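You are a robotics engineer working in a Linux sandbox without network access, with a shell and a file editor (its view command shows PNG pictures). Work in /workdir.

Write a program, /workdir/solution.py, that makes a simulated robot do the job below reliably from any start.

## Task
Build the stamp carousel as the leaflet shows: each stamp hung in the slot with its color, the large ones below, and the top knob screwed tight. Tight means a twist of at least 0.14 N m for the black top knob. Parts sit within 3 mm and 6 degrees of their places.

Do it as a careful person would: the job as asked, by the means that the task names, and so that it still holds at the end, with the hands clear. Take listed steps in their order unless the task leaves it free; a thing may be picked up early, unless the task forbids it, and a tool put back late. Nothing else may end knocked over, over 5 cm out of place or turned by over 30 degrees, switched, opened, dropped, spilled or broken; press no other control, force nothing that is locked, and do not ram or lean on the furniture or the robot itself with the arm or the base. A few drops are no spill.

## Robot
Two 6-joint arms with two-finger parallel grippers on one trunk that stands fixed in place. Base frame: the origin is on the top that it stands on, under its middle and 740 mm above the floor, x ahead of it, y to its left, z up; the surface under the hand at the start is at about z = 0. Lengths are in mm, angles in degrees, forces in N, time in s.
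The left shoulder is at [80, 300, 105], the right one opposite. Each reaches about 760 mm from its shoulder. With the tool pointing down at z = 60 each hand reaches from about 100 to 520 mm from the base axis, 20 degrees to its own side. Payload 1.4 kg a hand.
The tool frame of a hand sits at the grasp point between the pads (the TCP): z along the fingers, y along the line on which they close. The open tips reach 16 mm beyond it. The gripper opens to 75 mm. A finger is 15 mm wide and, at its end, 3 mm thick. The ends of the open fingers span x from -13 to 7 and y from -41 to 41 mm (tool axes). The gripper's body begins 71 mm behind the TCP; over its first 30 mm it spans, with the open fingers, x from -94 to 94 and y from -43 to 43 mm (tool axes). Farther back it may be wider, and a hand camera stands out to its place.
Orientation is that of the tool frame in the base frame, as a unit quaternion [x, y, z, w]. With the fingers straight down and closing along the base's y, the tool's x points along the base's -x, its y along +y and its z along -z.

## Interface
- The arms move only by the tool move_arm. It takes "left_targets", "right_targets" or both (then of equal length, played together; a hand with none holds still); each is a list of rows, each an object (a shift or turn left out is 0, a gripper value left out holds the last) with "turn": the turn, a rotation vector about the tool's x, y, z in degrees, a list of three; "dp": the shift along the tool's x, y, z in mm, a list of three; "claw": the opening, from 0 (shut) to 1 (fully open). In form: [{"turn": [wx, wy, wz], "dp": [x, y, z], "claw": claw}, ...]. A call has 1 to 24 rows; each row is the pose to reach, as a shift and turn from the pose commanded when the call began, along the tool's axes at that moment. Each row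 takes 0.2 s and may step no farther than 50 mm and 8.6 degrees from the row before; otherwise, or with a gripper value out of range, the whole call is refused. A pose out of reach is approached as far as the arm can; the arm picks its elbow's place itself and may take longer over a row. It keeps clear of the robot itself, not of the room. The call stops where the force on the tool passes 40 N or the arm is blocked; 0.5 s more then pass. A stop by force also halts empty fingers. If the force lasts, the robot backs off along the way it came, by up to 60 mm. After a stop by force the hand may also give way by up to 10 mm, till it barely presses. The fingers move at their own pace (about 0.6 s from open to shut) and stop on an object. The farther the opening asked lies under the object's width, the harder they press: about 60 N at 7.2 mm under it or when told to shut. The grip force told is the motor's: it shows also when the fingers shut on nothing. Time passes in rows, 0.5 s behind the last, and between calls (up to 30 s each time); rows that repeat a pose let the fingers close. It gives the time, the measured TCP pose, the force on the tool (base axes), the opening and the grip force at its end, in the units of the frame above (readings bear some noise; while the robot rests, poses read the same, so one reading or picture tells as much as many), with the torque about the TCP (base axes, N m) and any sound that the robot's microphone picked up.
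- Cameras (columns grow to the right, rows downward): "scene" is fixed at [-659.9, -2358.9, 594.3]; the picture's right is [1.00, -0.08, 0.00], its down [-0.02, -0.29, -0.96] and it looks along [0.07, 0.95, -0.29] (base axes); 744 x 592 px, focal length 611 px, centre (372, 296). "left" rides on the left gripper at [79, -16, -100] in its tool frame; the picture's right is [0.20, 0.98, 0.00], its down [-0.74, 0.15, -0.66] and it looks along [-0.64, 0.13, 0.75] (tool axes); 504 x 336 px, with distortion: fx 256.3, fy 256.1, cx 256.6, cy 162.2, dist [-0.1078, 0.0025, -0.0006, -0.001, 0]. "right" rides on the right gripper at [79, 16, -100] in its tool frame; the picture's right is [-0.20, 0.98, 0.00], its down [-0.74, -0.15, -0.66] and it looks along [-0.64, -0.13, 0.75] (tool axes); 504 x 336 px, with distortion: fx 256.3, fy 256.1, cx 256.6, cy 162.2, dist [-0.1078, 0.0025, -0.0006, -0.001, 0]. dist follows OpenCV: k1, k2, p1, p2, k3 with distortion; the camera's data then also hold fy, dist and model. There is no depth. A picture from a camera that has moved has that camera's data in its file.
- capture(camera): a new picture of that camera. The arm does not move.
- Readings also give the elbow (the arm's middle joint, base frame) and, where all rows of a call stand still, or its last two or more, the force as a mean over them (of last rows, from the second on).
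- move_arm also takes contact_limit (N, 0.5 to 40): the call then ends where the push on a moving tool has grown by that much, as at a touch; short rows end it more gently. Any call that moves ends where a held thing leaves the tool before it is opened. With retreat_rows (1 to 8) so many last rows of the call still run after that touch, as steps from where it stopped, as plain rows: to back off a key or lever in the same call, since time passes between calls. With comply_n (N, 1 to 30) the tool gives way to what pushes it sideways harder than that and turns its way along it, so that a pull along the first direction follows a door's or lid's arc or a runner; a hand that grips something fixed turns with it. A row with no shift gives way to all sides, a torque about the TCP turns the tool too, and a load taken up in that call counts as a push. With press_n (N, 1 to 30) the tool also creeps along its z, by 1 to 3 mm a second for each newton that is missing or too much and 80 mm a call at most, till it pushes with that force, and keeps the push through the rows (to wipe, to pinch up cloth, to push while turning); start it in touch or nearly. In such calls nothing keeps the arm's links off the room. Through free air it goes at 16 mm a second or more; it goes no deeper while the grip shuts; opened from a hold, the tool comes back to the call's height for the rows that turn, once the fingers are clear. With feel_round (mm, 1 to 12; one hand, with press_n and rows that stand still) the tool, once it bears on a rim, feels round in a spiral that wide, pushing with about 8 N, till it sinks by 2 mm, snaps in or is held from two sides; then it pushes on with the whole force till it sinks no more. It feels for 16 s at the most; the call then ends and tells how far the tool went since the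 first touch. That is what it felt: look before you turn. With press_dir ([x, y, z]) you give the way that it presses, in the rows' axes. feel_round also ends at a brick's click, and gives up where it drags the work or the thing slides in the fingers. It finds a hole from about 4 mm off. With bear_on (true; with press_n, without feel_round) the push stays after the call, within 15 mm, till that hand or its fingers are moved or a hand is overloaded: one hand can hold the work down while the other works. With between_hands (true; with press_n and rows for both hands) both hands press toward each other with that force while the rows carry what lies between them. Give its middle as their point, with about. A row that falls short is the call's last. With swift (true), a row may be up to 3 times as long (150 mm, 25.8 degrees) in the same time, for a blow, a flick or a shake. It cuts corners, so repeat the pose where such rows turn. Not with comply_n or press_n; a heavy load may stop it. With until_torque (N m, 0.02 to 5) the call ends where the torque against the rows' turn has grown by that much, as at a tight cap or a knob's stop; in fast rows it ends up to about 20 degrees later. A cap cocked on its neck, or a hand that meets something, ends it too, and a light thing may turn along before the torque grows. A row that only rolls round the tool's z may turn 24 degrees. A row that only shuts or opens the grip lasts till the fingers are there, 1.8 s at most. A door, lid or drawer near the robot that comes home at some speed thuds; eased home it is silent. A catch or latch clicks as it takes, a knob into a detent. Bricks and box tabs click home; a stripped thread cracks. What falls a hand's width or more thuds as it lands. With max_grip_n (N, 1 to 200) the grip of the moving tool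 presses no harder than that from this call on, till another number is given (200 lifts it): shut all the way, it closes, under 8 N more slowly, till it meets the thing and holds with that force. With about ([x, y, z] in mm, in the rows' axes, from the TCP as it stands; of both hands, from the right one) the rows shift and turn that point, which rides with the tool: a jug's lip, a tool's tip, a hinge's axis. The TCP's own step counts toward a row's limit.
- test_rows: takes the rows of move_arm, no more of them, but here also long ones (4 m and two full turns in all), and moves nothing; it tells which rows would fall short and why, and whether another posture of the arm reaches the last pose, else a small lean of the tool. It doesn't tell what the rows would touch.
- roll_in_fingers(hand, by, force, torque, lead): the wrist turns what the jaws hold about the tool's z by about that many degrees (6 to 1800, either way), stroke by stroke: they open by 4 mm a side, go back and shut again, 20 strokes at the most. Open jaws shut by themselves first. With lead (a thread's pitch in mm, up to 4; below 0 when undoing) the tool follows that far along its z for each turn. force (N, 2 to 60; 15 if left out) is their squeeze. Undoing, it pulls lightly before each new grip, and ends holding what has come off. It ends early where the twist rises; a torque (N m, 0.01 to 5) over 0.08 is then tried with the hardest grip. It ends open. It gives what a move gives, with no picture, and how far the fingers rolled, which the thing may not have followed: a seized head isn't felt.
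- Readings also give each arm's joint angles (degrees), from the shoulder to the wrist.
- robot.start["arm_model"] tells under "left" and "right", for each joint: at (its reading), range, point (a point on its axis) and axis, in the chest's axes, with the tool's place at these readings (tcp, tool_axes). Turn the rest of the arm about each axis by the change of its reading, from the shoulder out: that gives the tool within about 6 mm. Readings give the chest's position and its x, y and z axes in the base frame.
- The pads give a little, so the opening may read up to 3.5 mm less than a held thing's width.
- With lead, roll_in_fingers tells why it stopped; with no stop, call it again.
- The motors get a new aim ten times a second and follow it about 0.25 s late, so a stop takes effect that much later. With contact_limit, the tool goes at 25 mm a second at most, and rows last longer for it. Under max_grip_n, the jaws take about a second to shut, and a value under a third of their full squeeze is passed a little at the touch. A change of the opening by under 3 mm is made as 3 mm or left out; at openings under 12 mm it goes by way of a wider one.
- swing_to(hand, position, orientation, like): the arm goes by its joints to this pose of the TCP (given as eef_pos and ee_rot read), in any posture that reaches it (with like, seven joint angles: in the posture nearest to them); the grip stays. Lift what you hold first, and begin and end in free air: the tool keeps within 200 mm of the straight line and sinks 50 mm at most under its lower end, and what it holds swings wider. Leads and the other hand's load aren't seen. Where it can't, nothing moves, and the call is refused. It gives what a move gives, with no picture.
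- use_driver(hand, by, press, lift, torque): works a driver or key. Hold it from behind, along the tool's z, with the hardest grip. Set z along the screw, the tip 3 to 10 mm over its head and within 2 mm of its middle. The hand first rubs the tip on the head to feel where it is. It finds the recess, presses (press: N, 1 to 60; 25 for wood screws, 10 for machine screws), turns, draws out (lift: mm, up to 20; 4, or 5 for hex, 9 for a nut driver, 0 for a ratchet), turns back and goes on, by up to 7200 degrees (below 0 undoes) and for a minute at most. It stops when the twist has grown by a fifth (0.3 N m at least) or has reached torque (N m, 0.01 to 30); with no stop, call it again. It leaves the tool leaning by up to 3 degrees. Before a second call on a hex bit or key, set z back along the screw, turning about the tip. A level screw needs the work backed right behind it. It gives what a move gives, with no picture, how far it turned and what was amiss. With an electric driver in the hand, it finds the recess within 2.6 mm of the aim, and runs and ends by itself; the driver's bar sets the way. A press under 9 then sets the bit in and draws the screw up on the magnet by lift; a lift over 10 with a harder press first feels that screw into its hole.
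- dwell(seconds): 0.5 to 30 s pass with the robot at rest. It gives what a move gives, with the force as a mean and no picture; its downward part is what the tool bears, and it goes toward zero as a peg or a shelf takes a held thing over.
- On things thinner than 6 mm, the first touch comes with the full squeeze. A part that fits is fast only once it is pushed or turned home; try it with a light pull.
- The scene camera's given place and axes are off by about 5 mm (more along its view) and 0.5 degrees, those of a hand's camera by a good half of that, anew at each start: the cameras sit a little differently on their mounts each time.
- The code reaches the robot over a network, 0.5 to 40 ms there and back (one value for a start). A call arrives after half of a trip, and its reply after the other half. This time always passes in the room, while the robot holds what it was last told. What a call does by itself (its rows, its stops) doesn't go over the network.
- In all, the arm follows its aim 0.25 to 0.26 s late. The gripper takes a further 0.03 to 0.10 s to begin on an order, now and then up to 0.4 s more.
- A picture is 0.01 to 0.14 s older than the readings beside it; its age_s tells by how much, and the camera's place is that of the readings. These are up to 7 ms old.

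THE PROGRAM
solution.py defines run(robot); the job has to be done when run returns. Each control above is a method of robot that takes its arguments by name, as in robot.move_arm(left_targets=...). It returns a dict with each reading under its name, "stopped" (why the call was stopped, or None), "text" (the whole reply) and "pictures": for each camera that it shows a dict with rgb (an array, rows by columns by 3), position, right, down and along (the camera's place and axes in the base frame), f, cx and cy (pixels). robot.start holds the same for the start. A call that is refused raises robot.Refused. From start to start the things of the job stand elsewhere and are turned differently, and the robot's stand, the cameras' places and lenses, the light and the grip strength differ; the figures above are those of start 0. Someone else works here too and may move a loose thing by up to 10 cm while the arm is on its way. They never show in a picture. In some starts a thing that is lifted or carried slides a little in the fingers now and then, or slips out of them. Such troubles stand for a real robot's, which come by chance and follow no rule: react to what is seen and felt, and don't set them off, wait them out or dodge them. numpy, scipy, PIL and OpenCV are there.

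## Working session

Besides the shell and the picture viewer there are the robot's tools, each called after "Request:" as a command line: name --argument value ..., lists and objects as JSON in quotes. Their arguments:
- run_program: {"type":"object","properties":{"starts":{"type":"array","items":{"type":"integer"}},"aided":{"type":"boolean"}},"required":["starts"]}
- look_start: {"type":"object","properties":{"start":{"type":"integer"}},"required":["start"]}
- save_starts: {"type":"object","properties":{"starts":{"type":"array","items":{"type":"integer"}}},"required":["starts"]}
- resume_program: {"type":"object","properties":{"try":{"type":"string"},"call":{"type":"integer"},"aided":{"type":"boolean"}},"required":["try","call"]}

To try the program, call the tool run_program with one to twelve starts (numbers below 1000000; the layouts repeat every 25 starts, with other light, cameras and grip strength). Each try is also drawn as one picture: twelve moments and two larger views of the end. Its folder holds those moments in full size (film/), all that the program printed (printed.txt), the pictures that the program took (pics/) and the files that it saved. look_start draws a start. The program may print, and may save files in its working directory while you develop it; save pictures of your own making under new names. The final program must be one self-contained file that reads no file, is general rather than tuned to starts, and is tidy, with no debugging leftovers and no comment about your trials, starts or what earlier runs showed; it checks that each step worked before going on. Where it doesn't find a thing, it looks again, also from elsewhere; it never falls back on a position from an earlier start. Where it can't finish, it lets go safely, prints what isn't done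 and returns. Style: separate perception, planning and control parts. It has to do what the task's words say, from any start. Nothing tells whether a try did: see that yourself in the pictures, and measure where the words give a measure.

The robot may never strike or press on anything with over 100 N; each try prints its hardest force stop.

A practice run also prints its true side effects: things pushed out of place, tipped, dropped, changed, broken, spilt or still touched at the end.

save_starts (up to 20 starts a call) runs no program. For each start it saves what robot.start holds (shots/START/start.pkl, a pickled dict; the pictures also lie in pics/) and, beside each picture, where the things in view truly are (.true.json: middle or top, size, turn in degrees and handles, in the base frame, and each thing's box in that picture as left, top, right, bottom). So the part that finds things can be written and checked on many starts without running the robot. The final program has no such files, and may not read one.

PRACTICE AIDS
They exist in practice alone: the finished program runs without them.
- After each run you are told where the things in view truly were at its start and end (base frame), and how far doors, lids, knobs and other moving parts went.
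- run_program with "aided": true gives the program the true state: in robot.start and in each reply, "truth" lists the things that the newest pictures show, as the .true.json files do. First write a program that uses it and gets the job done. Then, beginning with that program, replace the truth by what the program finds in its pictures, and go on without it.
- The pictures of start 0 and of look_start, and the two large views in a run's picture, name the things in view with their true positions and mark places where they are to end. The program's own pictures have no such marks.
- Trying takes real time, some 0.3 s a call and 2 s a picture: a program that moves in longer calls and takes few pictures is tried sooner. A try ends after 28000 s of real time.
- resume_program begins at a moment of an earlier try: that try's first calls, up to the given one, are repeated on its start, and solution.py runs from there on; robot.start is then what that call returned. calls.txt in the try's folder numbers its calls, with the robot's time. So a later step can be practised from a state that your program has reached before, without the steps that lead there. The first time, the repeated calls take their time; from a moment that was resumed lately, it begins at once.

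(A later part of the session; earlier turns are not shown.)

```bash
cd /workdir; cat src/a_geometry.py src/b_arm.py src/c_parts.py
```

```text
import copy
import functools
import itertools
from contextlib import contextmanager, suppress
from dataclasses import dataclass, field, replace

import cv2
import numpy as np
from scipy.optimize import linear_sum_assignment
from scipy.spatial.transform import Rotation

# ======================================================================================
# Geometry. Lengths are in mm, angles in degrees; poses are 4 x 4 matrices (or stacks).
# ======================================================================================

RAD = np.pi / 180
UP = np.array([0.0, 0.0, 1.0])


def rot(axis, angle):
    """Rotation matrices about the axis 0, 1 or 2, for one angle or an array of them."""
    angle = np.asarray(angle, float) * RAD
    i, j = (axis + 1) % 3, (axis + 2) % 3
    matrix = np.zeros(angle.shape + (3, 3))
    matrix[..., axis, axis] = 1
    matrix[..., i, i] = matrix[..., j, j] = np.cos(angle)
    matrix[..., j, i] = np.sin(angle)
    matrix[..., i, j] = -np.sin(angle)
    return matrix


def frame(rotation=np.eye(3), position=(0.0, 0.0, 0.0)):
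    rotation, position = np.asarray(rotation, float), np.asarray(position, float)
    pose = np.zeros(np.broadcast_shapes(rotation.shape[:-2], position.shape[:-1]) + (4, 4))
    pose[..., :3, :3] = rotation
    pose[..., :3, 3] = position
    pose[..., 3, 3] = 1
    return pose


def standing(x, y, z=0.0, yaw=0.0):
    return frame(rot(2, yaw), np.stack(np.broadcast_arrays(x, y, z), -1))


def inverse(pose):
    back = np.swapaxes(pose[..., :3, :3], -1, -2)
    return frame(back, -(back @ pose[..., :3, 3:])[..., 0])


def apply(pose, points):
    """Points (n x 3) of a pose's frame in the parent frame, for each pose of a stack."""
    return np.asarray(points, float) @ np.swapaxes(pose[..., :3, :3], -1, -2) + pose[..., None, :3, 3]


def shifted(pose, shift):
    return frame(pose[..., :3, :3], pose[..., :3, 3] + shift)


def from_twist(twist):
    """The pose for a shift and a rotation vector, given as six numbers."""
    return frame(Rotation.from_rotvec(twist[..., 3:], degrees=True).as_matrix(), twist[..., :3])


def to_twist(pose):
    return np.concatenate([pose[..., :3, 3], Rotation.from_matrix(pose[..., :3, :3]).as_rotvec(degrees=True)], -1)


def gap(a, b):
    """Distance and angle between two poses."""
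    twist = to_twist(inverse(a) @ b)
    return np.linalg.norm(twist[:3]), np.linalg.norm(twist[3:])


def between(a, b, shares):
    """Poses on the straight way from a to b."""
    return a @ from_twist(np.outer(shares, to_twist(inverse(a) @ b)))


def heading(vector):
    return np.arctan2(vector[..., 1], vector[..., 0]) / RAD


def direction(angle):
    return rot(2, angle)[..., 0]


def yaw_of(pose):
    return heading(pose[..., :3, 0])


def lean_of(pose):
    return np.arccos(np.clip(pose[..., 2, 2], -1, 1)) / RAD


def wrap(angle, period=360):
    return (angle + period / 2) % period - period / 2


def unit(vectors):
    return vectors / np.maximum(np.linalg.norm(vectors, axis=-1, keepdims=True), 1e-9)


def circle(radius, z=0.0, count=32, centre=(0.0, 0.0)):
    return direction(np.arange(count) * 360 / count) * radius + [centre[0], centre[1], z]


def box(x, y, z):
    return np.array(list(itertools.product(x, y, z)), float)


def column(points):
    """The upright cylinder (x, y, radius, bottom, top) around the points."""
    centre = (points.min(0) + points.max(0)) / 2
    return np.r_[centre[:2], np.linalg.norm(points[:, :2] - centre[:2], axis=1).max(),
                 points[:, 2].min(), points[:, 2].max()]


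# ======================================================================================
# The arms. Joints are counted so that both arms are alike, each in the frame of its base.
# ======================================================================================

SIDES, OTHER = {"left": 1, "right": -1}, {"left": "right", "right": "left"}
JOINT_LOW = np.array([-148.0, -88.0, 2.0, -88.0, -88.0, -118.0])
JOINT_HIGH = np.array([148.0, 118.0, 175.0, 88.0, 88.0, 118.0])
JOINT_LEVERS = np.array([7, 7, 6, 4, 4, 2.5])
SHOULDER = np.array([20.0, 0.0, 105.0])
UPPER_ARM, FOREARM, FOREARM_BEND, WRIST = 264.0, 252.24, 13.76, 74.0
TOOL_OFFSET, WRIST_MOTOR = np.array([44.0, 0.0, 166.3]), np.array([-64.0, 0.0, -9.0])
FULL_OPENING, SHUT = 75.0, 3.0
# A finger, layer by layer in the tool's frame: z, its least x and its thickness.
FINGER = np.array([(-64, -56, 26), (-45, -58, 21.5), (-12, -29, 7.5), (1.5, -17, 5.2), (16, -3, 2.7)])
FINGER_EDGE = 7.5


def arm_base(hand):
    return standing(60.0, 300.0 * SIDES[hand])


def parked(hand):
    return np.array([20.0 * SIDES[hand], -38, 100, 80, 0, 0])


def body_room(x, y, z):
    """The distance to the robot's fixed pieces: the arms' bases, and the mast with its stand."""
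    def beyond(*axes):
        return np.sqrt(sum(np.maximum(axis, 0) ** 2 for axis in axes))

    base = arm_base("left")[:3, 3]
    return np.min([beyond(abs(x - base[0]) - 38, abs(abs(y) - base[1]) - 102, z - 68),
                   beyond(np.hypot(x, y) - 55, z - 75), beyond(np.hypot(x + 42, y) - 56)], 0)


def links(joints):
    """The shoulder, elbow, forearm's end, wrist and the motor that sticks out of it, and the pose of the tool."""
    q = np.moveaxis(np.asarray(joints, float), -1, 0)
    swivel = rot(2, q[0])
    palm = swivel @ rot(1, q[1] + q[2] + q[3])
    shoulder = swivel @ SHOULDER
    elbow = shoulder + (swivel @ rot(1, q[1]))[..., 2] * UPPER_ARM
    knuckle = elbow + (swivel @ rot(1, q[1] + q[2] - FOREARM_BEND))[..., 2] * FOREARM
    wrist = knuckle + palm[..., 2] * WRIST
    rotation = palm @ rot(0, q[4]) @ rot(2, q[5])
    return (np.stack([shoulder, elbow, knuckle, wrist, wrist + palm @ WRIST_MOTOR], -2),
            frame(rotation, wrist + rotation @ TOOL_OFFSET))


def solve_joints(pose):
    """The joints for a pose of the tool, elbow up; NaN where the arm is too short."""
    wrist = pose[..., :3, 3] - pose[..., :3, :3] @ TOOL_OFFSET
    swivel = heading(wrist)
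    turn = rot(2, -swivel) @ pose[..., :3, :3]
    pitch = np.arctan2(turn[..., 0, 2], turn[..., 2, 2]) / RAD % 360
    out = np.hypot(wrist[..., 0], wrist[..., 1]) - SHOULDER[0] - WRIST * np.sin(pitch * RAD)
    up = wrist[..., 2] - SHOULDER[2] - WRIST * np.cos(pitch * RAD)
    cosine = (out ** 2 + up ** 2 - UPPER_ARM ** 2 - FOREARM ** 2) / (2 * UPPER_ARM * FOREARM)
    bend = np.arccos(np.where(abs(cosine) < 1, cosine, np.nan))
    lift = (np.arctan2(out, up) - np.arctan2(FOREARM * np.sin(bend), UPPER_ARM + FOREARM * cosine)) / RAD
    elbow = bend / RAD + FOREARM_BEND
    sway = np.arcsin(np.clip(-turn[..., 1, 2], -1, 1)) / RAD
    roll = np.arctan2(turn[..., 1, 0], turn[..., 1, 1]) / RAD
    return np.stack([swivel, lift, elbow, pitch - lift - elbow, sway, roll], -1)


def joint_room(joints):
    """How far the joints are from their nearest limit; negative where there is no solution."""
    return np.nan_to_num(np.minimum(joints - JOINT_LOW, JOINT_HIGH - joints).min(-1), nan=-90)


def gravity_load(joints, own=1.0, payload=0.0):
    """The torque in N m on each joint from the arm's own weight and from a payload in kg."""
    points, tool = links(joints)
    shoulder, elbow, knuckle, wrist = np.moveaxis(points, -2, 0)[:4]
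    weights = [((shoulder + elbow) / 2, 1.2), ((elbow + knuckle) / 2, 1.0), (knuckle, 0.4), (wrist, 0.4),
               (wrist + 60 * tool[..., :3, 2], 0.6)]
    weights = [(centre, own * mass) for centre, mass in weights] + [(tool[..., :3, 3], payload)]
    pitch_axis = rot(2, joints[..., 0])[..., 1]
    sway_axis = np.cross(pitch_axis, wrist - knuckle) / WRIST
    load = np.zeros(joints.shape)
    for joint, pivot, axis, first in ((1, shoulder, pitch_axis, 0), (2, elbow, pitch_axis, 1),
                                      (3, knuckle, pitch_axis, 3), (4, wrist, sway_axis, 4)):
        moment = sum((centre - pivot) * mass for centre, mass in weights[first:]) * 9.81e-3
        load[..., joint] = moment[..., 0] * axis[..., 1] - moment[..., 1] * axis[..., 0]
    return load


def finger_hulls(opening):
    corners = np.array([corner for z, back, thick in FINGER for corner in
                        ((back, 0, z), (back, 3, z), (FINGER_EDGE, 0, z), (FINGER_EDGE, thick, z))])
    return [(corners + [0, opening / 2, 0]) * [1, side, 1] for side in (-1, 1)]


def tool_pose(position, yaw, tilt):
    """The tool pointing down, then tilted toward the heading yaw; the jaws close level."""
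    return frame(rot(2, yaw) @ rot(1, 180 - np.asarray(tilt, float)), position)


class ArmModel:
    """Where the tool and its camera truly are for given readings of the joints."""

    BASE, OFFSET, FLEX, PLAY, MOUNT = (slice(start, start + 6) for start in range(0, 30, 6))
    USUAL = np.r_[np.zeros(12), 0, 0.04, 0.04, 0.3, 0.75, 0, -0.18, -0.05, -0.05, -0.05, -0.14, -0.1, np.zeros(6)]
    SPREAD = np.r_[15, 10, 5, 1.5, 1.5, 0.01, 2, 2, 2, 4, 3, 3, 0.001, 0.03, 0.03, 0.3, 0.4, 0.001,
                   0.08, 0.06, 0.06, 0.08, 0.08, 0.08, 2.5, 2.5, 2.5, 0.4, 0.4, 0.4]

    def __init__(self, hand, errors=USUAL):
        self.hand = hand
        self.revise(errors)

    def revise(self, errors):
        side = SIDES[self.hand]
        axes = np.c_[[0.203 * side, 0.979, 0], [-0.739, 0.152 * side, -0.656], [-0.642, 0.134 * side, 0.755]]
        mount = frame(Rotation.from_matrix(axes).as_matrix(), [79, -16 * side, -100])
        self.errors = errors
        self.base = arm_base(self.hand) @ from_twist(errors[self.BASE])
        self.mount = mount @ from_twist(errors[self.MOUNT])

    def _slip(self, joints, sense):
        errors = self.errors
        return errors[self.OFFSET] + errors[self.FLEX] * gravity_load(joints) + errors[self.PLAY] * sense

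    def links(self, joints, sense=0.0):
        """sense is, for each joint, the way that its motor last pushed (-1 to 1)."""
        points, tool = links(joints + self._slip(joints, sense))
        return apply(self.base, points), self.base @ tool

    def tool(self, joints, sense=0.0):
        return self.links(joints, sense)[1]

    def camera(self, joints, sense=0.0):
        return self.tool(joints, sense) @ self.mount

    def hides(self, joints, point):
        """Whether a shoulder or upper arm, its own or the parked arm's, is between the camera and a point."""
        points, tool = self.links(joints)
        other = apply(arm_base(OTHER[self.hand]), links(parked(OTHER[self.hand]))[0])
        eye, shares = (tool @ self.mount)[..., None, :3, 3], np.array([[5, 0], [4, 1], [3, 2], [2, 3]]) / 5
        centres, ray = np.concatenate([shares @ arm[..., :2, :] - eye for arm in (points, other)], -2), point - eye
        share = np.clip(np.sum(centres * ray, -1) / np.sum(ray ** 2, -1), 0, 1)
        return np.any(np.linalg.norm(centres - share[..., None] * ray, axis=-1) < [66, 48, 46, 46] * 2, -1)

    def joints(self, pose, sense=0.0):
        true = solve_joints(inverse(self.base) @ pose)
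        return true - self._slip(true - self.errors[self.OFFSET], sense)


# ======================================================================================
# The kit. A part's frame is on its axis, in its underside, with z up.
# ======================================================================================

@dataclass
class Solid:
    """A convex piece of a part. One without paint only hides what is behind it."""
    points: np.ndarray
    paint: str

    def may_hide(self, other, eye):
        """Pieces are stacked along z, so the one on the eye's side of their border is in front."""
        low, high = self.points[:, 2].min(), self.points[:, 2].max()
        if low >= other.points[:, 2].max() - 0.01:
            return eye[2] > low
        return high <= other.points[:, 2].min() + 0.01 and eye[2] < high


@dataclass
class Mark:
    """An edge on a face: its points, the way out of its paint and the way the face looks."""
    points: np.ndarray
    outward: np.ndarray
    facing: np.ndarray
    paint: str


@dataclass
class Shape:
    """What can be seen of a part, the middle of its most striking piece, and what else is in the way."""
    solids: list
    marks: list
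    middle: float
    discs: list = field(default_factory=list)

    @property
    def bulk(self):
        return [solid.points for solid in self.solids] + self.discs

    @property
    def points(self):
        return np.concatenate(self.bulk)

    def cloud(self):
        """Points all through the part, near enough together to stand for it in tests of room."""
        points = np.concatenate([(share * hull[:, None] + (1 - share) * hull).reshape(-1, 3)
                                 for share in (1, 0.75, 0.5) for hull in self.bulk])
        return points[np.unique(points // max(9, self.radius / 5), axis=0, return_index=True)[1]]

    @property
    def radius(self):
        return np.linalg.norm(self.points[:, :2], axis=1).max()


def turned(paint, *rings, count=32):
    """A convex solid of revolution through the (radius, z) rings."""
    return Solid(np.concatenate([circle(radius, z, count) for radius, z in rings]), paint)


def ring(paint, radius, z, count=16, centre=(0.0, 0.0)):
    return Mark(circle(radius, z, count, centre), circle(1, 0, count), np.tile(UP, (count, 1)), paint)


def face_mark(paint, points, outward, facing):
    return Mark(points, *(np.tile(np.array(way, float), (len(points), 1)) for way in (outward, facing)), paint)


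NECK, RUBBER_TOP, BLOCK_TOP, FLARE_TOP = 4.2, 3.0, 15.15, 21.0
BORE, PLATE_TOP, HUB_RADIUS, HUB_TOP = 4.5, 4.0, 12.0, 30.0
SLOT_HALF_WIDTH, SLOT_DEPTH, SEAT_INSET, DOT_RADIUS, DOT_INSET = 5.25, 23.25, 18.0, 8.5, 40.5
FOOT_RADIUS, FOOT_TOP, POST_RADIUS, POST_TOP, KNOB_START, PITCH = 60.0, 18.0, 4.0, 208.0, 204.0, 1.25


def stamp_shape(half_length, half_width, head_radius, head_bottom, close=False):
    """A stamp with its label toward -y. Only close pictures tell the rubber and the label from the block."""
    def slab(paint, inset, *heights):
        return Solid(box(np.array([-1, 1]) * (half_length - 0.6 * inset), np.array([-1, 1]) * (half_width - inset),
                         heights), paint)

    top, end, face = head_bottom + 18.8, half_length - 1.65, [-half_width]
    handle = [turned("handle", (7.35, BLOCK_TOP), (NECK, FLARE_TOP)),
              turned("handle", (NECK, FLARE_TOP), (NECK, head_bottom)),
              turned("handle", (head_radius, head_bottom), (head_radius, top - 5.2),
                     (0.78 * head_radius, top - 1.7), (0.65 * head_radius, top))]
    if not close:
        return Shape([slab("wood", 0, 0, BLOCK_TOP)] + handle, [], head_bottom + 8)
    along, upward = np.linspace(1.3 - end, end - 1.3, int(half_length)), np.linspace(5.5, 11, 5)
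    label = [face_mark("label", points, outward, (0, -1, 0)) for points, outward in (
        (box(along, face, [13.0]), UP), (box(along, face, [3.9]), -UP),
        (box([end], face, upward), (1, 0, 0)), (box([-end], face, upward), (-1, 0, 0)))]
    return Shape([slab("rubber", 0.7, 0, RUBBER_TOP), slab("wood", 0, RUBBER_TOP, BLOCK_TOP)] + handle, label,
                 head_bottom + 8)


def wheel_shape(radius, slots):
    marks = [ring("bore", BORE, HUB_TOP), ring("plate", HUB_RADIUS, HUB_TOP, 24)]
    rim = direction(np.linspace(9, 360 / slots - 9, 12))
    flank = np.linspace(radius - SLOT_DEPTH + 5, radius - 7, 5)
    edges = np.concatenate([rim * radius, box(flank, [-SLOT_HALF_WIDTH], [0]), box(flank, [SLOT_HALF_WIDTH], [0]),
                            box([radius - SLOT_DEPTH], (-1.5, 0, 1.5), [0])]) + PLATE_TOP * UP
    outward = np.concatenate([rim, [[0, 1, 0]] * 5, [[0, -1, 0]] * 5, [[1, 0, 0]] * 3])
    for turn in rot(2, np.arange(slots) * 360 / slots):
        marks.append(ring("dot", DOT_RADIUS, PLATE_TOP, 16, turn[:2, 0] * (radius - DOT_INSET)))
        marks.append(Mark(edges @ turn.T, outward @ turn.T, np.tile(UP, (len(edges), 1)), "plate"))
    plate = turned("", (radius, 0), (radius, PLATE_TOP), (0.7 * radius, 0), (0.4 * radius, 0)).points
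    return Shape([turned("", (HUB_RADIUS, PLATE_TOP), (HUB_RADIUS, HUB_TOP - 0.1))], marks, PLATE_TOP, [plate])


def tube_shape(paint, radius, height):
    return Shape([turned(paint, (radius, 0), (radius, height))], [ring("bore", BORE, height)], 0.6 * height)


STAMPS = {"large stamp": (18.5, 10.15, 11.2, 43.7), "small stamp": (12.1, 8.1, 9.25, 37.7)}
WHEELS = {"large wheel": (88.0, 8), "small wheel": (70.0, 6)}
SHAPES = {**{kind: stamp_shape(*sizes) for kind, sizes in STAMPS.items()},
          **{kind: wheel_shape(*sizes) for kind, sizes in WHEELS.items()},
          "long sleeve": tube_shape("walnut", 11, 65), "short sleeve": tube_shape("walnut", 11, 45),
          "collar": tube_shape("brass", 14, 8),
          "knob": Shape([turned("black", (9, 0), (9, 15)), turned("black", (15, 15), (15, 26.3), (11.4, 29.3))], [], 22),
          "foot": Shape([turned("iron", (FOOT_RADIUS, 0), (FOOT_RADIUS, 8.4), (54, 10), (12, FOOT_TOP), count=64)],
                        [], 8, [turned("", (POST_RADIUS, FOOT_TOP), (POST_RADIUS, POST_TOP)).points])}
CLOSE_SHAPES = {**SHAPES, **{kind: stamp_shape(*sizes, close=True) for kind, sizes in STAMPS.items()}}
COLORS = {"red": (178, 50, 43), "orange": (211, 110, 36), "yellow": (211, 175, 41), "green": (67, 139, 65),
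          "blue": (56, 84, 182), "teal": (50, 165, 160), "purple": (112, 66, 158), "pink": (229, 146, 177),
          "black": (40, 40, 40)}
LARGE_COLORS = ("red", "orange", "yellow", "green", "blue", "teal", "purple", "pink")
SMALL_COLORS = ("red", "orange", "yellow", "green", "blue", "black")
PALETTES = {"large stamp": LARGE_COLORS, "large wheel": LARGE_COLORS,
            "small stamp": SMALL_COLORS, "small wheel": SMALL_COLORS}
COUNTS = {kind: len(PALETTES[kind]) if kind in STAMPS else 1 for kind in SHAPES}
# How far to the left of the post the neighbouring work ends.
OTHER_WORK = -378.0
# The leaflet: what goes on the post, in order, at which height, and which stamps a wheel carries.
SEATS = {"long sleeve": 18.0, "large wheel": 83.0, "short sleeve": 113.0, "small wheel": 158.0,
         "collar": 188.0, "knob": 196.0}
CARRIES = {"large wheel": "large stamp", "small wheel": "small stamp"}


def toppled(kind, spin, balance):
    """A part on its side with its middle over the origin: turned by spin about its axis, then tipped
    until the point of its axis at the height balance is as low as it gets."""
    shape = SHAPES[kind]
    poses = frame(rot(1, np.arange(60, 120, 0.5)) @ rot(2, spin)) @ standing(0, 0, -shape.middle)
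    poses = shifted(poses, -apply(poses, shape.points)[..., 2].min(1)[:, None] * UP)
    return poses[np.argmin(apply(poses, [balance * UP])[:, 0, 2])]


LYING = {**{kind: [toppled(kind, spin, 24) for spin in (0, 90)] for kind in STAMPS},
         **{kind: [toppled(kind, 0, 24)] for kind in ("long sleeve", "short sleeve")},
         "knob": [toppled("knob", 0, balance) for balance in (10, 20)] + [frame(rot(1, 180), 29.3 * UP)]}


def rests_of(kind):
    """The ways in which a part can rest on the table, the two upright ones first."""
    return [rest @ turn for rest in [np.eye(4), *LYING.get(kind, ())] for turn in standing(0, 0, 0, [0, 180])]


def slot_pose(wheel, angle, out=0.0, up=0.0):
    """A stamp in the frame of a wheel of this kind: in the slot at that angle, its label outward."""
    radius, head_bottom = WHEELS[wheel][0], STAMPS[CARRIES[wheel]][3]
    return standing(0, 0, 0, angle) @ standing(radius - SEAT_INSET + out, 0, PLATE_TOP - head_bottom + up, 90)


def hung_shape(wheel, out=0.0, up=0.0):
    """A stamp at its slot, with the plate that hides some of it."""
    stamp = CLOSE_SHAPES[CARRIES[wheel]]
    plate = Solid(apply(inverse(slot_pose(wheel, 0, out, up)), SHAPES[wheel].discs[0]), "")
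    return Shape(stamp.solids + [plate], stamp.marks, stamp.middle)
```

```bash
cd /workdir; cat src/g_space.py
```

```text
# ======================================================================================
# Planning: free space, routes and places to look from
# ======================================================================================

def balls(points, radius):
    return np.concatenate([points, np.broadcast_to(radius, points.shape[:-1])[..., None]], -1)


def hand_balls(hand, opening):
    """The fingers, gripper and camera as balls (x, y, z, radius) in the tool's frame."""
    pieces = [balls(box(np.linspace(-83, -3, 6), np.linspace(-40, 40, 6), [-73]), 12),
              balls(box((-69, -44, -19), (-26, 0, 26), [-102]), 27),
              balls(np.array([[22, 0, -116], [42, -5, -116], [62, -10, -116]]) * [1, SIDES[hand], 1], 14),
              balls(np.array([[87, -17 * SIDES[hand], -110]]), 27)]
    for z in (14.5, 9, 2, -7, -18, -31, -45, -54):
        back, radius = np.interp(z, FINGER[:, 0], FINGER[:, 1]), np.interp(z, FINGER[:, 0], FINGER[:, 2]) / 2
        x = np.linspace(back + radius, FINGER_EDGE - radius, int((FINGER_EDGE - back) / (6 + radius)) + 1)
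        pieces.append(balls(box(x, np.array([-1, 1]) * (opening / 2 + radius), [z]), radius))
    return np.concatenate(pieces)


def arm_balls(points):
    """Balls along the arm from the middle of the upper arm to the wrist's motor."""
    places = np.r_[0.5, 0.75, np.linspace(1, 2, 7), 2.5, 3, 4]
    return balls(np.maximum(1 - abs(places[:, None] - np.arange(5)), 0) @ points, 46)


def own_room(joints, hand):
    """The room between a hand and the base plates and upper arms, its own and the parked arm's.
    The robot stops the hand well short of them, at a room of about 7. The wrist also has to stay
    ahead of the axis on which the arm swivels, as the robot cannot steer it over that."""
    spheres = np.array([(-56, 0, -59, 67), (82, -18.5 * SIDES[hand], -120, 19), (-4.5, 52, -61, 20), (-4.5, -52, -61, 20),
                        (1, 41, -5, 13.5), (1, -41, -5, 13.5)])
    points, tools = links(joints)
    centres = apply(tools, spheres[:, :3])
    other = OTHER[hand]
    plate, across, room = box([2], (-71, 71), [46]), (arm_base(other) - arm_base(hand))[:3, 3], []
    for start, end, radius in ((*plate, 37.5), (points[:, None, 0], points[:, None, 1], 46),
                               (*plate + across, 47), (*links(parked(other))[0][:2] + across, 52)):
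        share = np.clip(np.sum((centres - start) * (end - start), -1) / np.sum((end - start) ** 2, -1), 0, 1)
        room.append(np.linalg.norm(centres - start - share[..., None] * (end - start), axis=-1) - spheres[:, 3] - radius)
    return np.minimum(7 + np.min(room, (0, 2)) / 2, np.sum(points[:, 3] * direction(joints[:, 0]), -1) - 30)


@dataclass
class Bench:
    """The bounds of the work: its sides, the leaflets that lean back from a line in front and end
    on the left, and the edge beyond which other work lies flat on the table to the right."""
    sides: tuple
    front: float = 540.0
    leaflets_end: float = np.inf
    other_work: float = -np.inf

    def room(self, x, y, z):
        ahead = np.maximum(0.88 * (self.front + 0.5 * z - x), y - self.leaflets_end)
        beside = np.minimum(y - self.sides[0], self.sides[1] - y)
        return np.minimum(np.minimum(ahead, beside), np.maximum(y - self.other_work, z - 32))


class Space:
    """What an arm has to keep clear of: upright columns, the robot's body, the bench's bounds and a floor."""

    FAR, TIP_GRACE = 30.0, 11.0

    def __init__(self, model, columns, bench, floor=0.0):
        self.model, self.bench, self.floor = model, bench, floor
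        self.columns = np.array(columns, np.float32)

    def around(self, spheres):
        """The clearance, up to FAR, of each set of balls in a stack."""
        x, y, z, radius = np.moveaxis(spheres.astype(np.float32), -1, 0)
        free = np.minimum((np.minimum(self.bench.room(x, y, z), body_room(x, y, z)) - radius).min(-1), self.FAR)
        low = np.stack([(axis - radius).min(-1) for axis in (x, y, z)], -1)[:, None] - self.FAR
        high = np.stack([(axis + radius).max(-1) for axis in (x, y, z)], -1)[:, None] + self.FAR
        cx, cy, size, bottom, top = self.columns.T
        close = np.all((low < np.c_[cx + size, cy + size, top]) & (high > np.c_[cx - size, cy - size, bottom]), -1)
        for index in np.flatnonzero(close.any(0)):
            near = close[:, index]
            beside = np.hypot(x[near] - cx[index], y[near] - cy[index]) - size[index]
            beyond = np.maximum(bottom[index] - z[near], z[near] - top[index])
            distance = np.hypot(np.maximum(beside, 0), np.maximum(beyond, 0))
            distance += np.minimum(np.maximum(beside, beyond), 0) - radius[near]
            free[near] = np.minimum(free[near], distance.min(-1))
        return free

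    def rooms(self, joints, opening, load=None):
        """For each setting of the joints: the room around the arm and the points that it carries,
        and their height. The fingertips count as higher than they are, as they have to reach down."""
        free, height = np.full((2, len(joints)), -99.0)
        local = hand_balls(self.model.hand, opening)
        valid = np.flatnonzero(joint_room(joints) > 0.5)
        for some in np.split(valid, np.arange(500, len(valid), 500)) if len(valid) else ():
            points, tools = self.model.links(joints[some])
            hand = balls(apply(tools, local[:, :3]), local[:, 3])
            height[some] = np.min(hand[..., 2] - local[:, 3] + self.TIP_GRACE * (local[:, 2] > -10), -1)
            free[some] = np.min([self.around(hand), self.around(arm_balls(points)),
                                 own_room(joints[some], self.model.hand)], 0)
            if load is not None:
                carried = apply(tools, load)
                height[some] = np.minimum(height[some], carried[..., 2].min(-1))
                free[some] = np.minimum(free[some], self.around(balls(carried, 0)))
        return free, height

    def clearance(self, joints, opening):
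        free, height = self.rooms(joints, opening)
        return np.minimum(free, height - self.floor)

    def costs(self, tools, opening):
        """For each sequence of tool poses: how awkward it is, and infinity where it is not possible."""
        joints = self.model.joints(tools)
        room = joint_ease(joints).min(-1)
        free = np.zeros(room.shape)
        free[room > 3] = self.clearance(joints[room > 3].reshape(-1, 6), opening).reshape(-1, tools.shape[-3]).min(1)
        costs = 7 * np.clip(1 - room / 15, 0, 1) ** 4 + 4 * np.clip(1 - free / 14, 0, 1) ** 2
        costs += np.sum((abs(joints[..., 4:]).max(-2) / [80, 160]) ** 2, -1)
        return np.where(free > 3, costs, np.inf)


def joint_ease(joints):
    """The joints' room to their limits, where a stretched elbow counts as a limit too."""
    return np.minimum(joint_room(joints), np.nan_to_num((joints[..., 2] - FOREARM_BEND) ** 2 / 60, nan=-90))


def joint_line(start, goal):
    return np.linspace(start, goal, int(abs(goal - start) @ JOINT_LEVERS / 22) + 2)


def find_route(space, start, goal, opening, load=None, margin=22.0):
    """A clear path of the joints, or None. Trees grow from both ends, mostly upward, until they meet."""
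    tightest, lowest = space.rooms(np.array([start, goal]), opening, load)
    places = links(np.array([start, goal]))[1][:, :3, 3]

    def farthest(a, b):
        """How far the line from a to b is clear. Near the ends, room and height need only grow."""
        line = joint_line(a, b)[1:]
        away = np.linalg.norm(links(line)[1][:, None, :3, 3] - places, axis=2)
        free, height = space.rooms(line, opening, load)
        clear = ((free >= np.minimum(margin, (tightest - 1.5 + 0.15 * away).min(1)))
                 & (height >= np.minimum(space.floor + margin, (lowest - 3 + 0.2 * away).min(1))))
        return b if clear.all() else line[clear.argmin() - 2] if clear.argmin() > 1 else None

    def grow(branches, target):
        branch = min(branches, key=lambda branch: np.linalg.norm((branch[-1] - target) * JOINT_LEVERS))
        tip = farthest(branch[-1], target)
        if tip is not None:
            branches.append(branch + [tip])
        return tip

    def shortened(stops):
        stops = [a + (b - a) * share for a, b in zip(stops, stops[1:]) for share in (0, 0.33, 0.67)] + [goal]
        path, at = [start], 0
        while at < len(stops) - 1:
            at = next((to for to in range(len(stops) - 1, at, -1) if farthest(stops[at], stops[to]) is stops[to]), at + 1)
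            path.extend(joint_line(path[-1], stops[at])[1:])
        return np.array(path[1:])

    chance, trees = np.random.default_rng(0), ([[start]], [[goal]])
    if farthest(start, goal) is goal:
        return joint_line(start, goal)[1:]
    for attempt in range(200):
        side = attempt % 2
        target = trees[side][chance.integers(len(trees[side]))][-1] + chance.uniform(8, 40) * chance.normal(
            [0, -0.7, -0.2, -0.3, 0, 0], [0.6, 0.6, 0.7, 0.6, 0.3, 0.4])
        tip = grow(trees[side], np.clip(target, JOINT_LOW + 4, JOINT_HIGH - 4))
        if tip is not None and grow(trees[1 - side], tip) is tip:
            return shortened(trees[0][-1] + trees[1][-1][-2::-1])
    return None


def high_lookouts():
    """Settings of the joints that hold the hand above the tallest thing of the kit."""
    ahead = solve_joints(np.array([tool_pose((reach, 0, 265), 0, tilt)
                                   for reach, tilt in ((230, 29), (310, 29), (390, 33), (470, 47))]))
    turns = [(swivel, 0, 0, 0, sway, roll) for swivel in range(-90, 91, 15) for sway in (-25, 0, 25)
             for roll in (-110, -60, 0, 60, 110)]
    return (ahead[:, None] + np.array(turns)).reshape(-1, 6)


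def choose_lookouts(space, view, points, need, most):
    """Lookouts that together show each point as often as is needed, and the need that is left."""
    settings = high_lookouts()
    settings = settings[space.clearance(settings, SHUT) > 22]
    quality = sight_quality(view, space.model.camera(settings), points)
    chosen = []
    while len(chosen) < most and len(settings):
        gains = np.minimum(quality, need).sum(1)
        best = gains.argmax()
        if gains[best] < 0.015 * len(points):
            break
        chosen.append(settings[best])
        need = np.maximum(need - quality[best], 0)
        quality[abs(settings - settings[best]).max(1) < 28] = 0
    return sorted(chosen, key=lambda joints: (joints[5], joints[0])), need
```

```bash
cd /workdir; cat src/h_plan.py
```

```text
# ======================================================================================
# Planning: which hand takes which part, how, and where it takes it
# ======================================================================================

class Trouble(Exception):
    """A step did not work; the caller may try again."""


def raised(tools, height, floor):
    """The tools raised by this height, or by more if their fingertips would not clear the floor."""
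    lowest = apply(tools, finger_hulls(0)[0])[..., 2].min(-1)
    return shifted(tools, np.maximum(height, floor + 1.5 - lowest)[..., None] * UP)


@dataclass
class Grip:
    """How a kind of part is held. The point pad of the tool meets its axis at that height, with the
    fingertips above floor. Then its width, the squeeze (N) and its weight (kg)."""
    pad: tuple
    height: float
    floor: float
    width: float
    force: float
    weight: float

    @property
    def opening(self):
        return self.width + 21

    @property
    def narrow_opening(self):
        return self.width + 13

    @property
    def grasps(self):
        """The tool in the part's frame, for each of the headings and tilts."""
        tools = tool_pose(np.zeros(3), HEADINGS[:, None], TILTS) @ frame(position=np.negative(self.pad))
        return raised(tools, self.height, self.floor)


GRIPS = {"large stamp": Grip((1, 0, 9), 55, 44.6, 21.6, 20, 0.015),
         "small stamp": Grip((1, 0, 9), 49, 38.6, 17.6, 20, 0.01),
         "long sleeve": Grip((0, 0, 6), 54, 0, 20.5, 25, 0.015),
         "short sleeve": Grip((0, 0, 6), 32, 0, 20.5, 25, 0.01),
         "large wheel": Grip((0, 0, 7), 22, PLATE_TOP, 22, 40, 0.07),
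         "small wheel": Grip((0, 0, 7), 22, PLATE_TOP, 22, 40, 0.05),
         "collar": Grip((3, 0, 13), 5, 0, 25.2, 25, 0.037),
         "knob": Grip((0, 0, 1), 21, 0, 28.3, 40, 0.02)}
HEADINGS = np.arange(0, 360, 10.0)
TILTS = np.array([-45, -30, -15, 0, 12, 25, 33, 40, 46, 52, 60.0])
SIDE_TILTS = np.array([-42, -38, -34, -30, -15, 0, 15, 28, 33, 38, 42.0])
HANDY_TILTS = np.where((TILTS >= 0) & (TILTS < 45), ((TILTS - 25) / 18) ** 2, np.inf)
# Straight ways up from the table: their slant, their rise and their cost.
WAYS = ((0, 74, 0), (-0.6, 74, 0.6), (0.6, 74, 0.6), (-1.3, 74, 1.3), (0.6, 32, 2), (-0.6, 32, 2), (1.8, 24, 2.5))
DOWN_AND_UP = abs(np.linspace(-1, 1, 9))
# At its slot, a stamp is led from that far out and up (hover) by the mouth to over the end.
SLOT_HOVER, SLOT_MOUTH, SLOT_END = (56, 40), 37.0, (-0.8, 4)
# A stamp that leads the wheel round bears on it lightly, so that the others do not rattle.
SLOT_LEAD = (3, -2)
ROUTE_FLOOR, POST_HOVER, TURN_STEP = 64.0, POST_TOP + 14, 15
CAROUSEL_RADIUS, NEIGHBOURHOOD = 96.0, 140.0
FINISHED = [turned("", (88, 40), (88, 107)).points, turned("", (71, 120), (71, 182)).points]


def side_grasps(kind, rest):
    """The tool in the frame of a part that has toppled: its middle is between the fingertips."""
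    headings = np.arange(0, 360, 180 if lean_of(rest) < 135 else 45)
    tools = tool_pose(np.zeros(3), headings[:, None], SIDE_TILTS).reshape(-1, 4, 4) @ frame(position=(-1, 0, -11))
    return inverse(rest) @ raised(tools, apply(rest, [SHAPES[kind].middle * UP])[0, 2], 0)


def spun(grasps, rest=np.eye(4)):
    """A row of these grasps for each heading to which a part that rests in this way may be turned."""
    return inverse(rest) @ standing(0, 0, 0, HEADINGS[:, None]) @ rest @ grasps


def first_row(costs):
    return np.where(HEADINGS[:, None] == 0, costs, np.inf)


def lifted(tools, slant, rise):
    """The tools risen, and moved along the gap between their jaws by slant for each mm of that."""
    along = unit(np.cross(tools[..., :3, 1], UP))
    return shifted(tools, np.asarray(rise)[..., None] * (UP + slant * along))


def aimed_tools(point, headings, tilts, distances):
    """The tool pointing at a point from each of these headings, tilts and distances."""
    tools = tool_pose(point, np.reshape(headings, (-1, 1, 1)), np.reshape(tilts, (-1, 1)))
    return (tools @ standing(0, 0, np.negative(distances))).reshape(-1, 4, 4)


def neck_play(wheel):
    """How far a stamp is raised in its slot for the plate to be in the middle of its neck."""
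    return (STAMPS[CARRIES[wheel]][3] - FLARE_TOP - PLATE_TOP) / 2


@dataclass
class Step:
    """One thing to do with a part: to "take" it, to bring it to the "table", the "post" or its "slot",
    or to "turn" the wheel by it. pose is where it is or is to go, way one of WAYS."""
    cost: float
    action: str = ""
    hand: str = ""
    part: Part = None
    grasp: np.ndarray = None
    pose: np.ndarray = None
    way: int = 0
    angle: float = 0.0


def cheapest(steps):
    return min(steps, key=lambda step: step.cost, default=Step(np.inf))


def least(costs):
    return np.unravel_index(np.argmin(costs), costs.shape)


@dataclass
class Hold:
    """The ways in which a hand can take a part; or how it holds it, turned to each heading."""
    hand: str
    part: Part
    grasps: np.ndarray
    costs: np.ndarray
    ways: np.ndarray = None

    def step(self, later, action, **where):
        """The first step of the best way, given what each grasp will cost later on."""
        index = least(self.costs + later)
        cost = (self.costs + later)[index]
        if self.ways is None:
            return Step(cost, action, self.hand, self.part, self.grasps[0, 0], **where)
        return Step(cost, "take", self.hand, self.part, self.grasps[index], self.part.pose, self.ways[index])


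class Planner:
    """Chooses steps by their costs, which grow as a pose gets cramped or awkward."""

    SWITCH, REPEAT, TURN, BLIND, RELAY = 0.4, 1.2, 1.5, 2.0, 4.5

    def __init__(self, scene, arms):
        self.scene, self.arms = scene, arms
        self.first_spread = [arm.pose[1, 3] for arm in arms.values()]
        self.shunned, self.last, self.wanted = [], (None, None), None

    @property
    def hands(self):
        return [hand for hand, arm in self.arms.items() if self.scene.map.knows(arm.model)]

    @property
    def bench(self):
        if not self.scene.one("foot"):
            spread = self.first_spread + [part.pose[1, 3] for part in self.scene.parts]
            return Bench((min(spread) - 140, max(spread) + 140))
        x, y = self.scene.pose[:2, 3]
        return Bench((y - 900, y + 635), x + 210, y + 265, y + OTHER_WORK)

    def space(self, hand, ignore=(), more=(), floor=0.0, other_joints=None):
        """The room of a hand among the parts, the robot's own pieces and more hulls."""
        other = self.arms[OTHER[hand]]
        points, tool = other.model.links(parked(other.hand) if other_joints is None else other_joints)
        foot = np.vstack([apply(arm_base(other.hand), box([0], (-60, 0, 60), [34])), np.linspace(*points[:2], 5)[:2]])
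        body = np.vstack([balls(foot, 50), arm_balls(points),
                          balls(apply(tool, [[-44, 0, -90], [-10, 0, -20], [87, 0, -110]]), 60)])
        columns = [(x, y, radius, z - radius, z + radius) for x, y, z, radius in body]
        hulls = [hull for part in self.scene.parts if part not in ignore and not part.lost for hull in part.hulls]
        return Space(self.arms[hand].model, columns + [column(hull) for hull in [*hulls, *more]], self.bench, floor)

    def shun(self):
        """Makes the pose that a hand last went to costly, so that the next try is a different one."""
        self.shunned.append(self.last)

    def penalties(self, hand, tools):
        added = np.zeros(tools.shape[:-2])
        for pose in (pose for which, pose in self.shunned if which == hand):
            near = np.linalg.norm(tools[..., :2, 3] - pose[:2, 3], axis=-1) < 70
            added += 1.5 * near * (np.sum(tools[..., :3, :3] * pose[:3, :3], (-1, -2)) > 1 + 2 * np.cos(22 * RAD))
        return added

    def table_costs(self, hand, part, pose, grasps, built=False, without=None):
        """The cost of each grasp for taking a part at this pose or leaving it there, and the number
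        of its way up. With built, the carousel counts as finished."""
        space = self.space(hand, [part, without], [apply(self.scene.pose, hull) for hull in FINISHED] * built)
        opening, tools, load = GRIPS[part.kind].opening, pose @ grasps, apply(pose, part.shape.cloud)
        space.bench.other_work = min(space.bench.other_work, load[:, 1].min() - 25)
        level = abs(tools[..., 2, 1]) < 0.15
        below = np.full(level.shape, np.inf)
        below[level] = space.costs(tools[level][:, None], opening)
        room = min(8, space.around(balls(load[None], 0))[0] - 1)
        costs, ways = np.full(below.shape, np.inf), np.zeros(below.shape, int)
        for number, (slant, rise, extra) in enumerate(WAYS):
            open_ = costs > below + extra + 0.3
            start = tools[open_][:, None]
            poses = lifted(start, slant, rise * np.array([0.3, 0.65, 1]))
            cost = np.maximum(below[open_], space.costs(poses, opening)) + extra
            cost += self.BLIND * space.model.hides(space.model.joints(poses[:, 1]), load.mean(0))
            carried = load + (poses - start)[..., None, :3, 3]
            cost[space.around(balls(carried.reshape(len(cost), 3 * len(load), 3), 0)) < room] = np.inf
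            ways[open_] = np.where(cost < costs[open_], number, ways[open_])
            costs[open_] = np.minimum(cost, costs[open_])
        return costs + self.penalties(hand, tools) + 4 * np.maximum(tools[..., 2, 0], 0) ** 2, ways

    def post_costs(self, hand, part, grasps):
        """The cost of each grasp for putting a part on the post, and the height at which to let go."""
        seat = SEATS[part.kind]
        heights = np.linspace(POST_HOVER, seat, int((POST_HOVER - seat) / 14) + 2)
        tools = (self.scene.pose @ standing(0, 0, heights))[:, None, None] @ grasps
        costs = np.maximum.accumulate(self.space(hand, [part]).costs(tools[..., None, :, :], GRIPS[part.kind].opening))
        costs += np.where((heights < POST_TOP - 40) | (heights == seat), (heights - seat) / 9, np.inf)[:, None, None]
        lowest, costs = heights[costs.argmin(0)], costs.min(0) + self.penalties(hand, tools[0])
        if part.kind == "knob":
            costs = np.max([np.roll(costs, shift, 0) for shift in range(7)], 0)
        return costs, lowest

    def slot_costs(self, hand, wheel, angle, grasps):
        """The cost of each grasp for hanging a stamp in the slot that points to this heading."""
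        kind, slots = wheel.kind, len(wheel.dots)
        shape, turned = SHAPES[CARRIES[kind]], self.scene.pose @ standing(0, 0, SEATS[kind], angle)
        hulls = [apply(turned @ slot_pose(kind, slot * 360 / slots), hull)
                 for slot in (-2, -1, 1, 2) for hull in shape.bulk[::3]]
        hulls += [apply(turned, wheel.shape.bulk[0]), apply(turned, wheel.shape.bulk[1] - 13 * UP)]
        own = [part for part in self.scene.all_of(CARRIES[kind]) if not part.resting]
        space = self.space(hand, [wheel, *own], hulls)
        way = turned @ slot_pose(kind, 0, *np.transpose([SLOT_HOVER, (SLOT_MOUTH, neck_play(kind)), (0, 0), (0, 28)]))
        tools = way @ grasps[..., None, :, :]
        costs = space.costs(tools, GRIPS[CARRIES[kind]].narrow_opening) + self.penalties(hand, tools[..., 2, :, :])
        return costs + self.sight_costs(tools[..., 2, :, :] @ space.model.mount, apply(way[2], [shape.middle * UP])[0])

    def has_passage(self, hand, wheel, angle):
        """Whether a stamp has room to come into the slot that points to this heading."""
        kind, play = wheel.kind, neck_play(wheel.kind)
        own = [part for part in self.scene.all_of(CARRIES[kind]) if not part.resting]
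        way = slot_pose(kind, 0, *np.transpose([SLOT_HOVER, (SLOT_MOUTH, play), (24, play), (12, play)]))
        points = apply(self.scene.pose @ standing(0, 0, SEATS[kind], angle) @ way, SHAPES[CARRIES[kind]].cloud)
        return bool(self.space(hand, [wheel, *own]).around(balls(points, 0)).min() > 7)

    def sight_costs(self, cameras, head):
        """How badly each camera pose shows a hanging stamp: too flat, too steep, or from behind the post."""
        rays, post = unit(cameras[..., :3, 3] - head), self.scene.pose[:3, 3] - head
        slope = ((np.arcsin(rays[..., 2]) / RAD - 33) / 16) ** 2
        return np.where(slope < 4, slope, np.inf) + 4 * np.clip(1 - abs(wrap(heading(rays) - heading(post))) / 40, 0, 1)

    def holds(self, parts):
        """The one way in which a part is held now, or else the ways to take any of these."""
        for hand, arm in self.arms.items():
            part = self.scene.held_by(arm)
            if part:
                return [Hold(hand, part, spun(inverse(part.place.offset)), first_row(0))]
        return self.takes(parts)

    def takes(self, parts, **changes):
        holds = []
        for hand, part in itertools.product(self.hands, parts):
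            grasps = side_grasps(part.kind, part.place.rest) if part.lying else GRIPS[part.kind].grasps
            costs, ways = self.table_costs(hand, part, part.pose, grasps, **changes)
            if part.lying:
                grasps, costs, ways = spun(grasps), first_row(costs), ways[None]
            repeats = sum(np.isclose(grasps[..., 2, 0], grasp[2, 0]) for which, grasp in part.taken if which == hand)
            costs = costs + self.REPEAT * np.maximum(repeats - 1, 0) + self.SWITCH * (hand != self.last[0])
            holds.append(Hold(hand, part, grasps, costs, ways))
        return [hold for hold in holds if hold.costs.min() < np.inf]

    def free_spots(self, part, hands, lying=False):
        """Places on the table, well apart, where these hands could leave and take the part."""
        post = self.scene.pose[:2, 3]
        spots = table_grid((140, 470), (post[1] - 370, post[1] + 540), 15).reshape(-1, 3)
        areas = [(post, CAROUSEL_RADIUS + 25)] + [(arm.model.base[:2, 3], 90) for arm in self.arms.values()]
        rooms = [np.linalg.norm(spots[:, :2] - centre, axis=1) - radius for centre, radius in areas]
        rooms += [other.distance(spots) - NEIGHBOURHOOD * (other is self.wanted)
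                  for other in self.scene.parts if other is not part and other.resting]
        room = np.minimum(np.min(rooms, 0), self.bench.room(*spots.T)) - (55 if lying else part.shape.radius)
        merit = np.where(room > 12, np.minimum(room, 55), -np.inf)
        for hand in hands:
            merit -= 0.2 * np.maximum(abs(np.linalg.norm(spots - self.arms[hand].model.base[:3, 3], axis=1) - 330), 70)
        chosen = []
        while len(chosen) < 7 and merit.max() > -np.inf:
            chosen.append(spots[merit.argmax()])
            merit[np.linalg.norm(spots - chosen[-1], axis=1) < 60] = -np.inf
        return chosen

    def relay(self, hold, later, rest=np.eye(4)):
        """The best way by a place on the table; later has, for each hand, the cost of each grasp from there."""
        part, lying, steps = hold.part, lean_of(rest) > 45, []
        grasps = spun(side_grasps(part.kind, rest), rest) if lying else GRIPS[part.kind].grasps
        for taker in (hand for hand in later if later[hand].min() < np.inf):
            for spot in self.free_spots(part, {hold.hand, taker}, lying):
                leaving, ways = self.table_costs(hold.hand, part, standing(*spot) @ rest, spun(hold.grasps[0], rest))
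                taking = self.table_costs(taker, part, standing(*spot) @ rest, grasps, built=True)[0]
                for shift, yaw in enumerate(HEADINGS):
                    onward = (np.roll(taking, -shift, 0) + later[taker]).min() + self.RELAY
                    steps.append(hold.step(np.roll(leaving, -shift, 0) + onward, "table",
                                           pose=standing(*spot, yaw) @ rest, way=ways[shift, 0]))
        return cheapest(steps)

    def lay_down(self, hold):
        """The best way by a place where a part lies so that it can be taken again and stood up."""
        part, steps = hold.part, []
        for rest in rests_of(part.kind)[2:]:
            grasps, later = spun(side_grasps(part.kind, rest)), {}
            for hand in self.hands:
                costs = [self.table_costs(hand, part, standing(*spot), grasps)[0] for spot in self.free_spots(part, [hand])]
                later[hand] = first_row(self.RELAY + np.min(costs + [np.full(grasps.shape[:2], np.inf)], (0, 1)))
            steps.append(self.relay(hold, later, rest))
        return cheapest(steps)

    def in_the_way(self, part):
        """Whether the carousel would touch a part, or make it too hard to take."""
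        distance = part.distance(self.scene.pose[:3, 3])
        return distance < CAROUSEL_RADIUS or (distance < 2 * CAROUSEL_RADIUS and all(
            hold.costs.min() > 2.7 for hold in self.takes([part], built=True)))

    def clear_away(self, parts):
        """The next step toward standing one of the parts where it is out of the carousel's way."""
        nearest = min(self.hands, key=lambda hand: gap(self.arms[hand].model.base, self.scene.pose)[0])
        later = {hand: HANDY_TILTS + 2.0 * (hand != nearest) for hand in self.hands}
        holds = self.holds(parts)
        steps = [self.relay(hold, later) for hold in holds]
        if cheapest(steps).cost > 2 * self.RELAY + 1:
            steps += [self.lay_down(hold) for hold in holds if hold.part.lying or hold.ways is None]
        return cheapest(steps)

    def make_way(self, part):
        """The first step toward moving a neighbour that keeps the hands from a part."""
        self.wanted = part
        near = [other for other in self.scene.parts if other.resting and not other.fitted and other is not part
                and part.distance(other.centre) < NEIGHBOURHOOD]
        near.sort(key=lambda other: (not self.takes([part], without=other), part.distance(other.centre)))
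        return next((step for other in near if (step := self.clear_away([other])).cost < np.inf), Step(np.inf))

    def thread(self, parts):
        """The next step toward putting the one part in this list on the post."""
        part, holds, steps = parts[0], self.holds(parts), []
        for hold in holds:
            costs, heights = self.post_costs(hold.hand, part, hold.grasps)
            best = least(costs)
            steps.append(hold.step(costs.min(0), "post", pose=standing(0, 0, heights[best], HEADINGS[best[0]])))
        if cheapest(steps).cost > self.RELAY + 1:
            later = {hand: self.post_costs(hand, part, GRIPS[part.kind].grasps)[0].min(0) for hand in self.hands}
            steps += [self.relay(hold, later) for hold in holds]
        return cheapest(steps)

    def hang(self, stamps):
        """The next step toward hanging one of these stamps: with the wheel as it stands, after
        turning the wheel, or after standing the stamp elsewhere."""
        wheel, holds = self.scene.wheel_for(stamps[0]), self.holds(stamps)
        usual, count = GRIPS[stamps[0].kind].grasps, 360 // TURN_STEP

        @functools.cache
        def table(hand, notch):
            angle = yaw_of(wheel.pose) + notch * TURN_STEP
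            return self.slot_costs(hand, wheel, angle, usual), 0 if self.has_passage(hand, wheel, angle) else np.inf

        def hanging(hand, stamp, shift):
            return sum(table(hand, (self.notch(wheel, stamp) + shift) % count))

        if holds and holds[0].ways is None:
            hold, angle = holds[0], self.slot_heading(holds[0].part)
            steps = [hold.step(self.slot_costs(hold.hand, wheel, angle, hold.grasps), "slot")]
            steps *= self.has_passage(hold.hand, wheel, angle)
        else:
            steps = [hold.step(hanging(hold.hand, hold.part, 0), "slot") for hold in holds]
        if cheapest(steps).cost < self.TURN + 1.5:
            return cheapest(steps)
        turns = self.turns(wheel, lambda hand, notch: table(hand, notch % count)[0])
        for hold, (shift, turn) in itertools.product(holds, turns.items()):
            if shift and hold.ways is not None:
                steps.append(replace(turn, cost=turn.cost + (hold.costs + hanging(hold.hand, hold.part, shift)).min()))
        if cheapest(steps).cost > self.RELAY + 2:
            for hold in holds:
                steps.append(self.relay(hold, {hand: np.min([turn.cost + hanging(hand, hold.part, shift)
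                                                             for shift, turn in turns.items()], 0)
                                               for hand in self.hands}))
                if steps[-1].cost < self.RELAY + 4:
                    break
        return cheapest(steps)

    @staticmethod
    def notch(wheel, stamp):
        """The angle of a stamp's slot on the wheel, in steps of turning."""
        return wheel.dots.index(stamp.color) * 360 // len(wheel.dots) // TURN_STEP

    def slot_heading(self, stamp):
        return heading(self.scene.seat_of(stamp)[:3, 3] - self.scene.pose[:3, 3])

    def turns(self, wheel, table):
        """For each number of notches that the wheel can be turned by its stamps: the first step, at the whole cost."""
        count, grasps = 360 // TURN_STEP, GRIPS[CARRIES[wheel.kind]].grasps
        hung = [stamp for stamp in self.scene.all_of(CARRIES[wheel.kind]) if stamp.fitted]
        best, queue = {0: Step(0.0)}, [0]
        while queue:
            shift = queue.pop(0)
            for hand, stamp, sense in itertools.product(self.hands, hung, (-1, 1)):
                start = self.notch(wheel, stamp) + shift
                costs = table(hand, start)
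                for notches in range(sense, 9 * sense, sense):
                    costs = np.maximum(costs, table(hand, start + notches))
                    cost, end = best[shift].cost + self.TURN + 0.5 * costs.min(), (shift + notches) % count
                    if cost < best.get(end, Step(np.inf)).cost - 0.01:
                        best[end] = replace(best[shift], cost=cost) if shift else Step(
                            cost, "turn", hand, stamp, grasps[least(costs)], angle=notches * TURN_STEP)
                        queue.append(end)
        return best

    def reseat(self, stamp):
        """The best way to take hold of a stamp where it hangs."""
        wheel, grasps = self.scene.wheel_for(stamp), GRIPS[stamp.kind].grasps
        tables = {hand: self.slot_costs(hand, wheel, self.slot_heading(stamp), grasps) for hand in self.hands}
        return cheapest(Step(costs.min(), "turn", hand, stamp, grasps[least(costs)]) for hand, costs in tables.items())

    def stroke(self, knob):
        """The best way to turn the knob: the grasp in the post's frame at which a stroke starts, and its angle."""
        grasps, steps = GRIPS["knob"].grasps, []
        for hand in self.hands:
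            tools = self.scene.pose @ standing(0, 0, [SEATS["knob"], POST_HOVER + 12])[None, None] @ grasps[:, :, None]
            costs = self.space(hand, [knob]).costs(tools, GRIPS["knob"].narrow_opening)
            costs += self.penalties(hand, tools[:, :, 0]) + ((TILTS - 36) / 15) ** 2
            for width in range(4, 12):
                worst = np.max([np.roll(costs, shift, 0) for shift in range(width + 1)], 0)
                steps.append(Step(worst.min() - 0.3 * width, "turn", hand, knob, grasps[least(worst)], angle=-10 * width))
        return cheapest(steps)

    def lookout(self, tools, point, room, sight):
        """The best hand and pose of these for a look at a point; sight prices the rays from there to the camera."""
        best = (np.inf, None, None)
        for hand in self.hands:
            model = self.arms[hand].model
            joints = model.joints(tools)
            free = self.space(hand, floor=ROUTE_FLOOR).clearance(joints, SHUT)
            possible = (free > room) & (joint_ease(joints) > 6) & ~model.hides(joints, point)
            costs = np.where(possible, self.penalties(hand, tools), np.inf)
            costs += sight((tools @ model.mount)[:, :3, 3] - point) + self.SWITCH * (hand != self.last[0])
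            costs += np.nan_to_num(abs(joints[:, 4:]) / 160).sum(1)
            best = min(best, (costs.min(), hand, tools[costs.argmin()]), key=lambda option: option[0])
        if best[0] == np.inf:
            raise Trouble("no hand can look there")
        return best[1:]

    def close_look(self, point, facing=None):
        """A hand and the pose of its tool for a close look at the point, if possible along the direction facing."""
        def sight(rays):
            slant = unit(rays)[:, 2] if facing is None else abs(unit(rays) @ facing)
            return abs(np.linalg.norm(rays, axis=1) - 263) / 100 + 3 * abs(slant - 0.8)

        tools = aimed_tools(point, HEADINGS[::2], (-15, 0, 15, 30, 45, 60), (100, 150, 210, 270, 330))
        return self.lookout(tools, point, 18, sight)

    def side_look(self, stamp):
        """A hand and the pose of its tool for a look under the wheel at the block of a hanging stamp."""
        def sight(rays):
            slope = (np.arcsin(unit(rays)[:, 2]) / RAD - 34) / 8
            aside = abs(wrap(heading(rays) - self.slot_heading(stamp))) / 45
            costs = slope ** 2 + aside ** 2 + np.linalg.norm(rays, axis=1) / 50
            return np.where(aside + 0.5 * np.maximum(slope, 0) < 1.5, costs, np.inf)

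        tools = aimed_tools(stamp.centre, HEADINGS, (20, 28, 35, 42, 50), (42, 60, 85))
        return self.lookout(tools, stamp.pose[:3, 3] + 9 * UP, 11, sight)

    def route(self, arm, goal):
        """A clear path of the joints for an arm with what it holds, or None."""
        other, part = self.arms[OTHER[arm.hand]], self.scene.held_by(arm)
        floor = ROUTE_FLOOR if self.scene.one("foot") else POST_TOP + 7
        space = self.space(arm.hand, [part], floor=floor, other_joints=other.joints)
        load = apply(part.place.offset, part.shape.cloud) if part else None
        routes = (find_route(space, arm.joints, goal, arm.opening, load, margin) for margin in (22, 12))
        return next((route for route in routes if route is not None), None)
```

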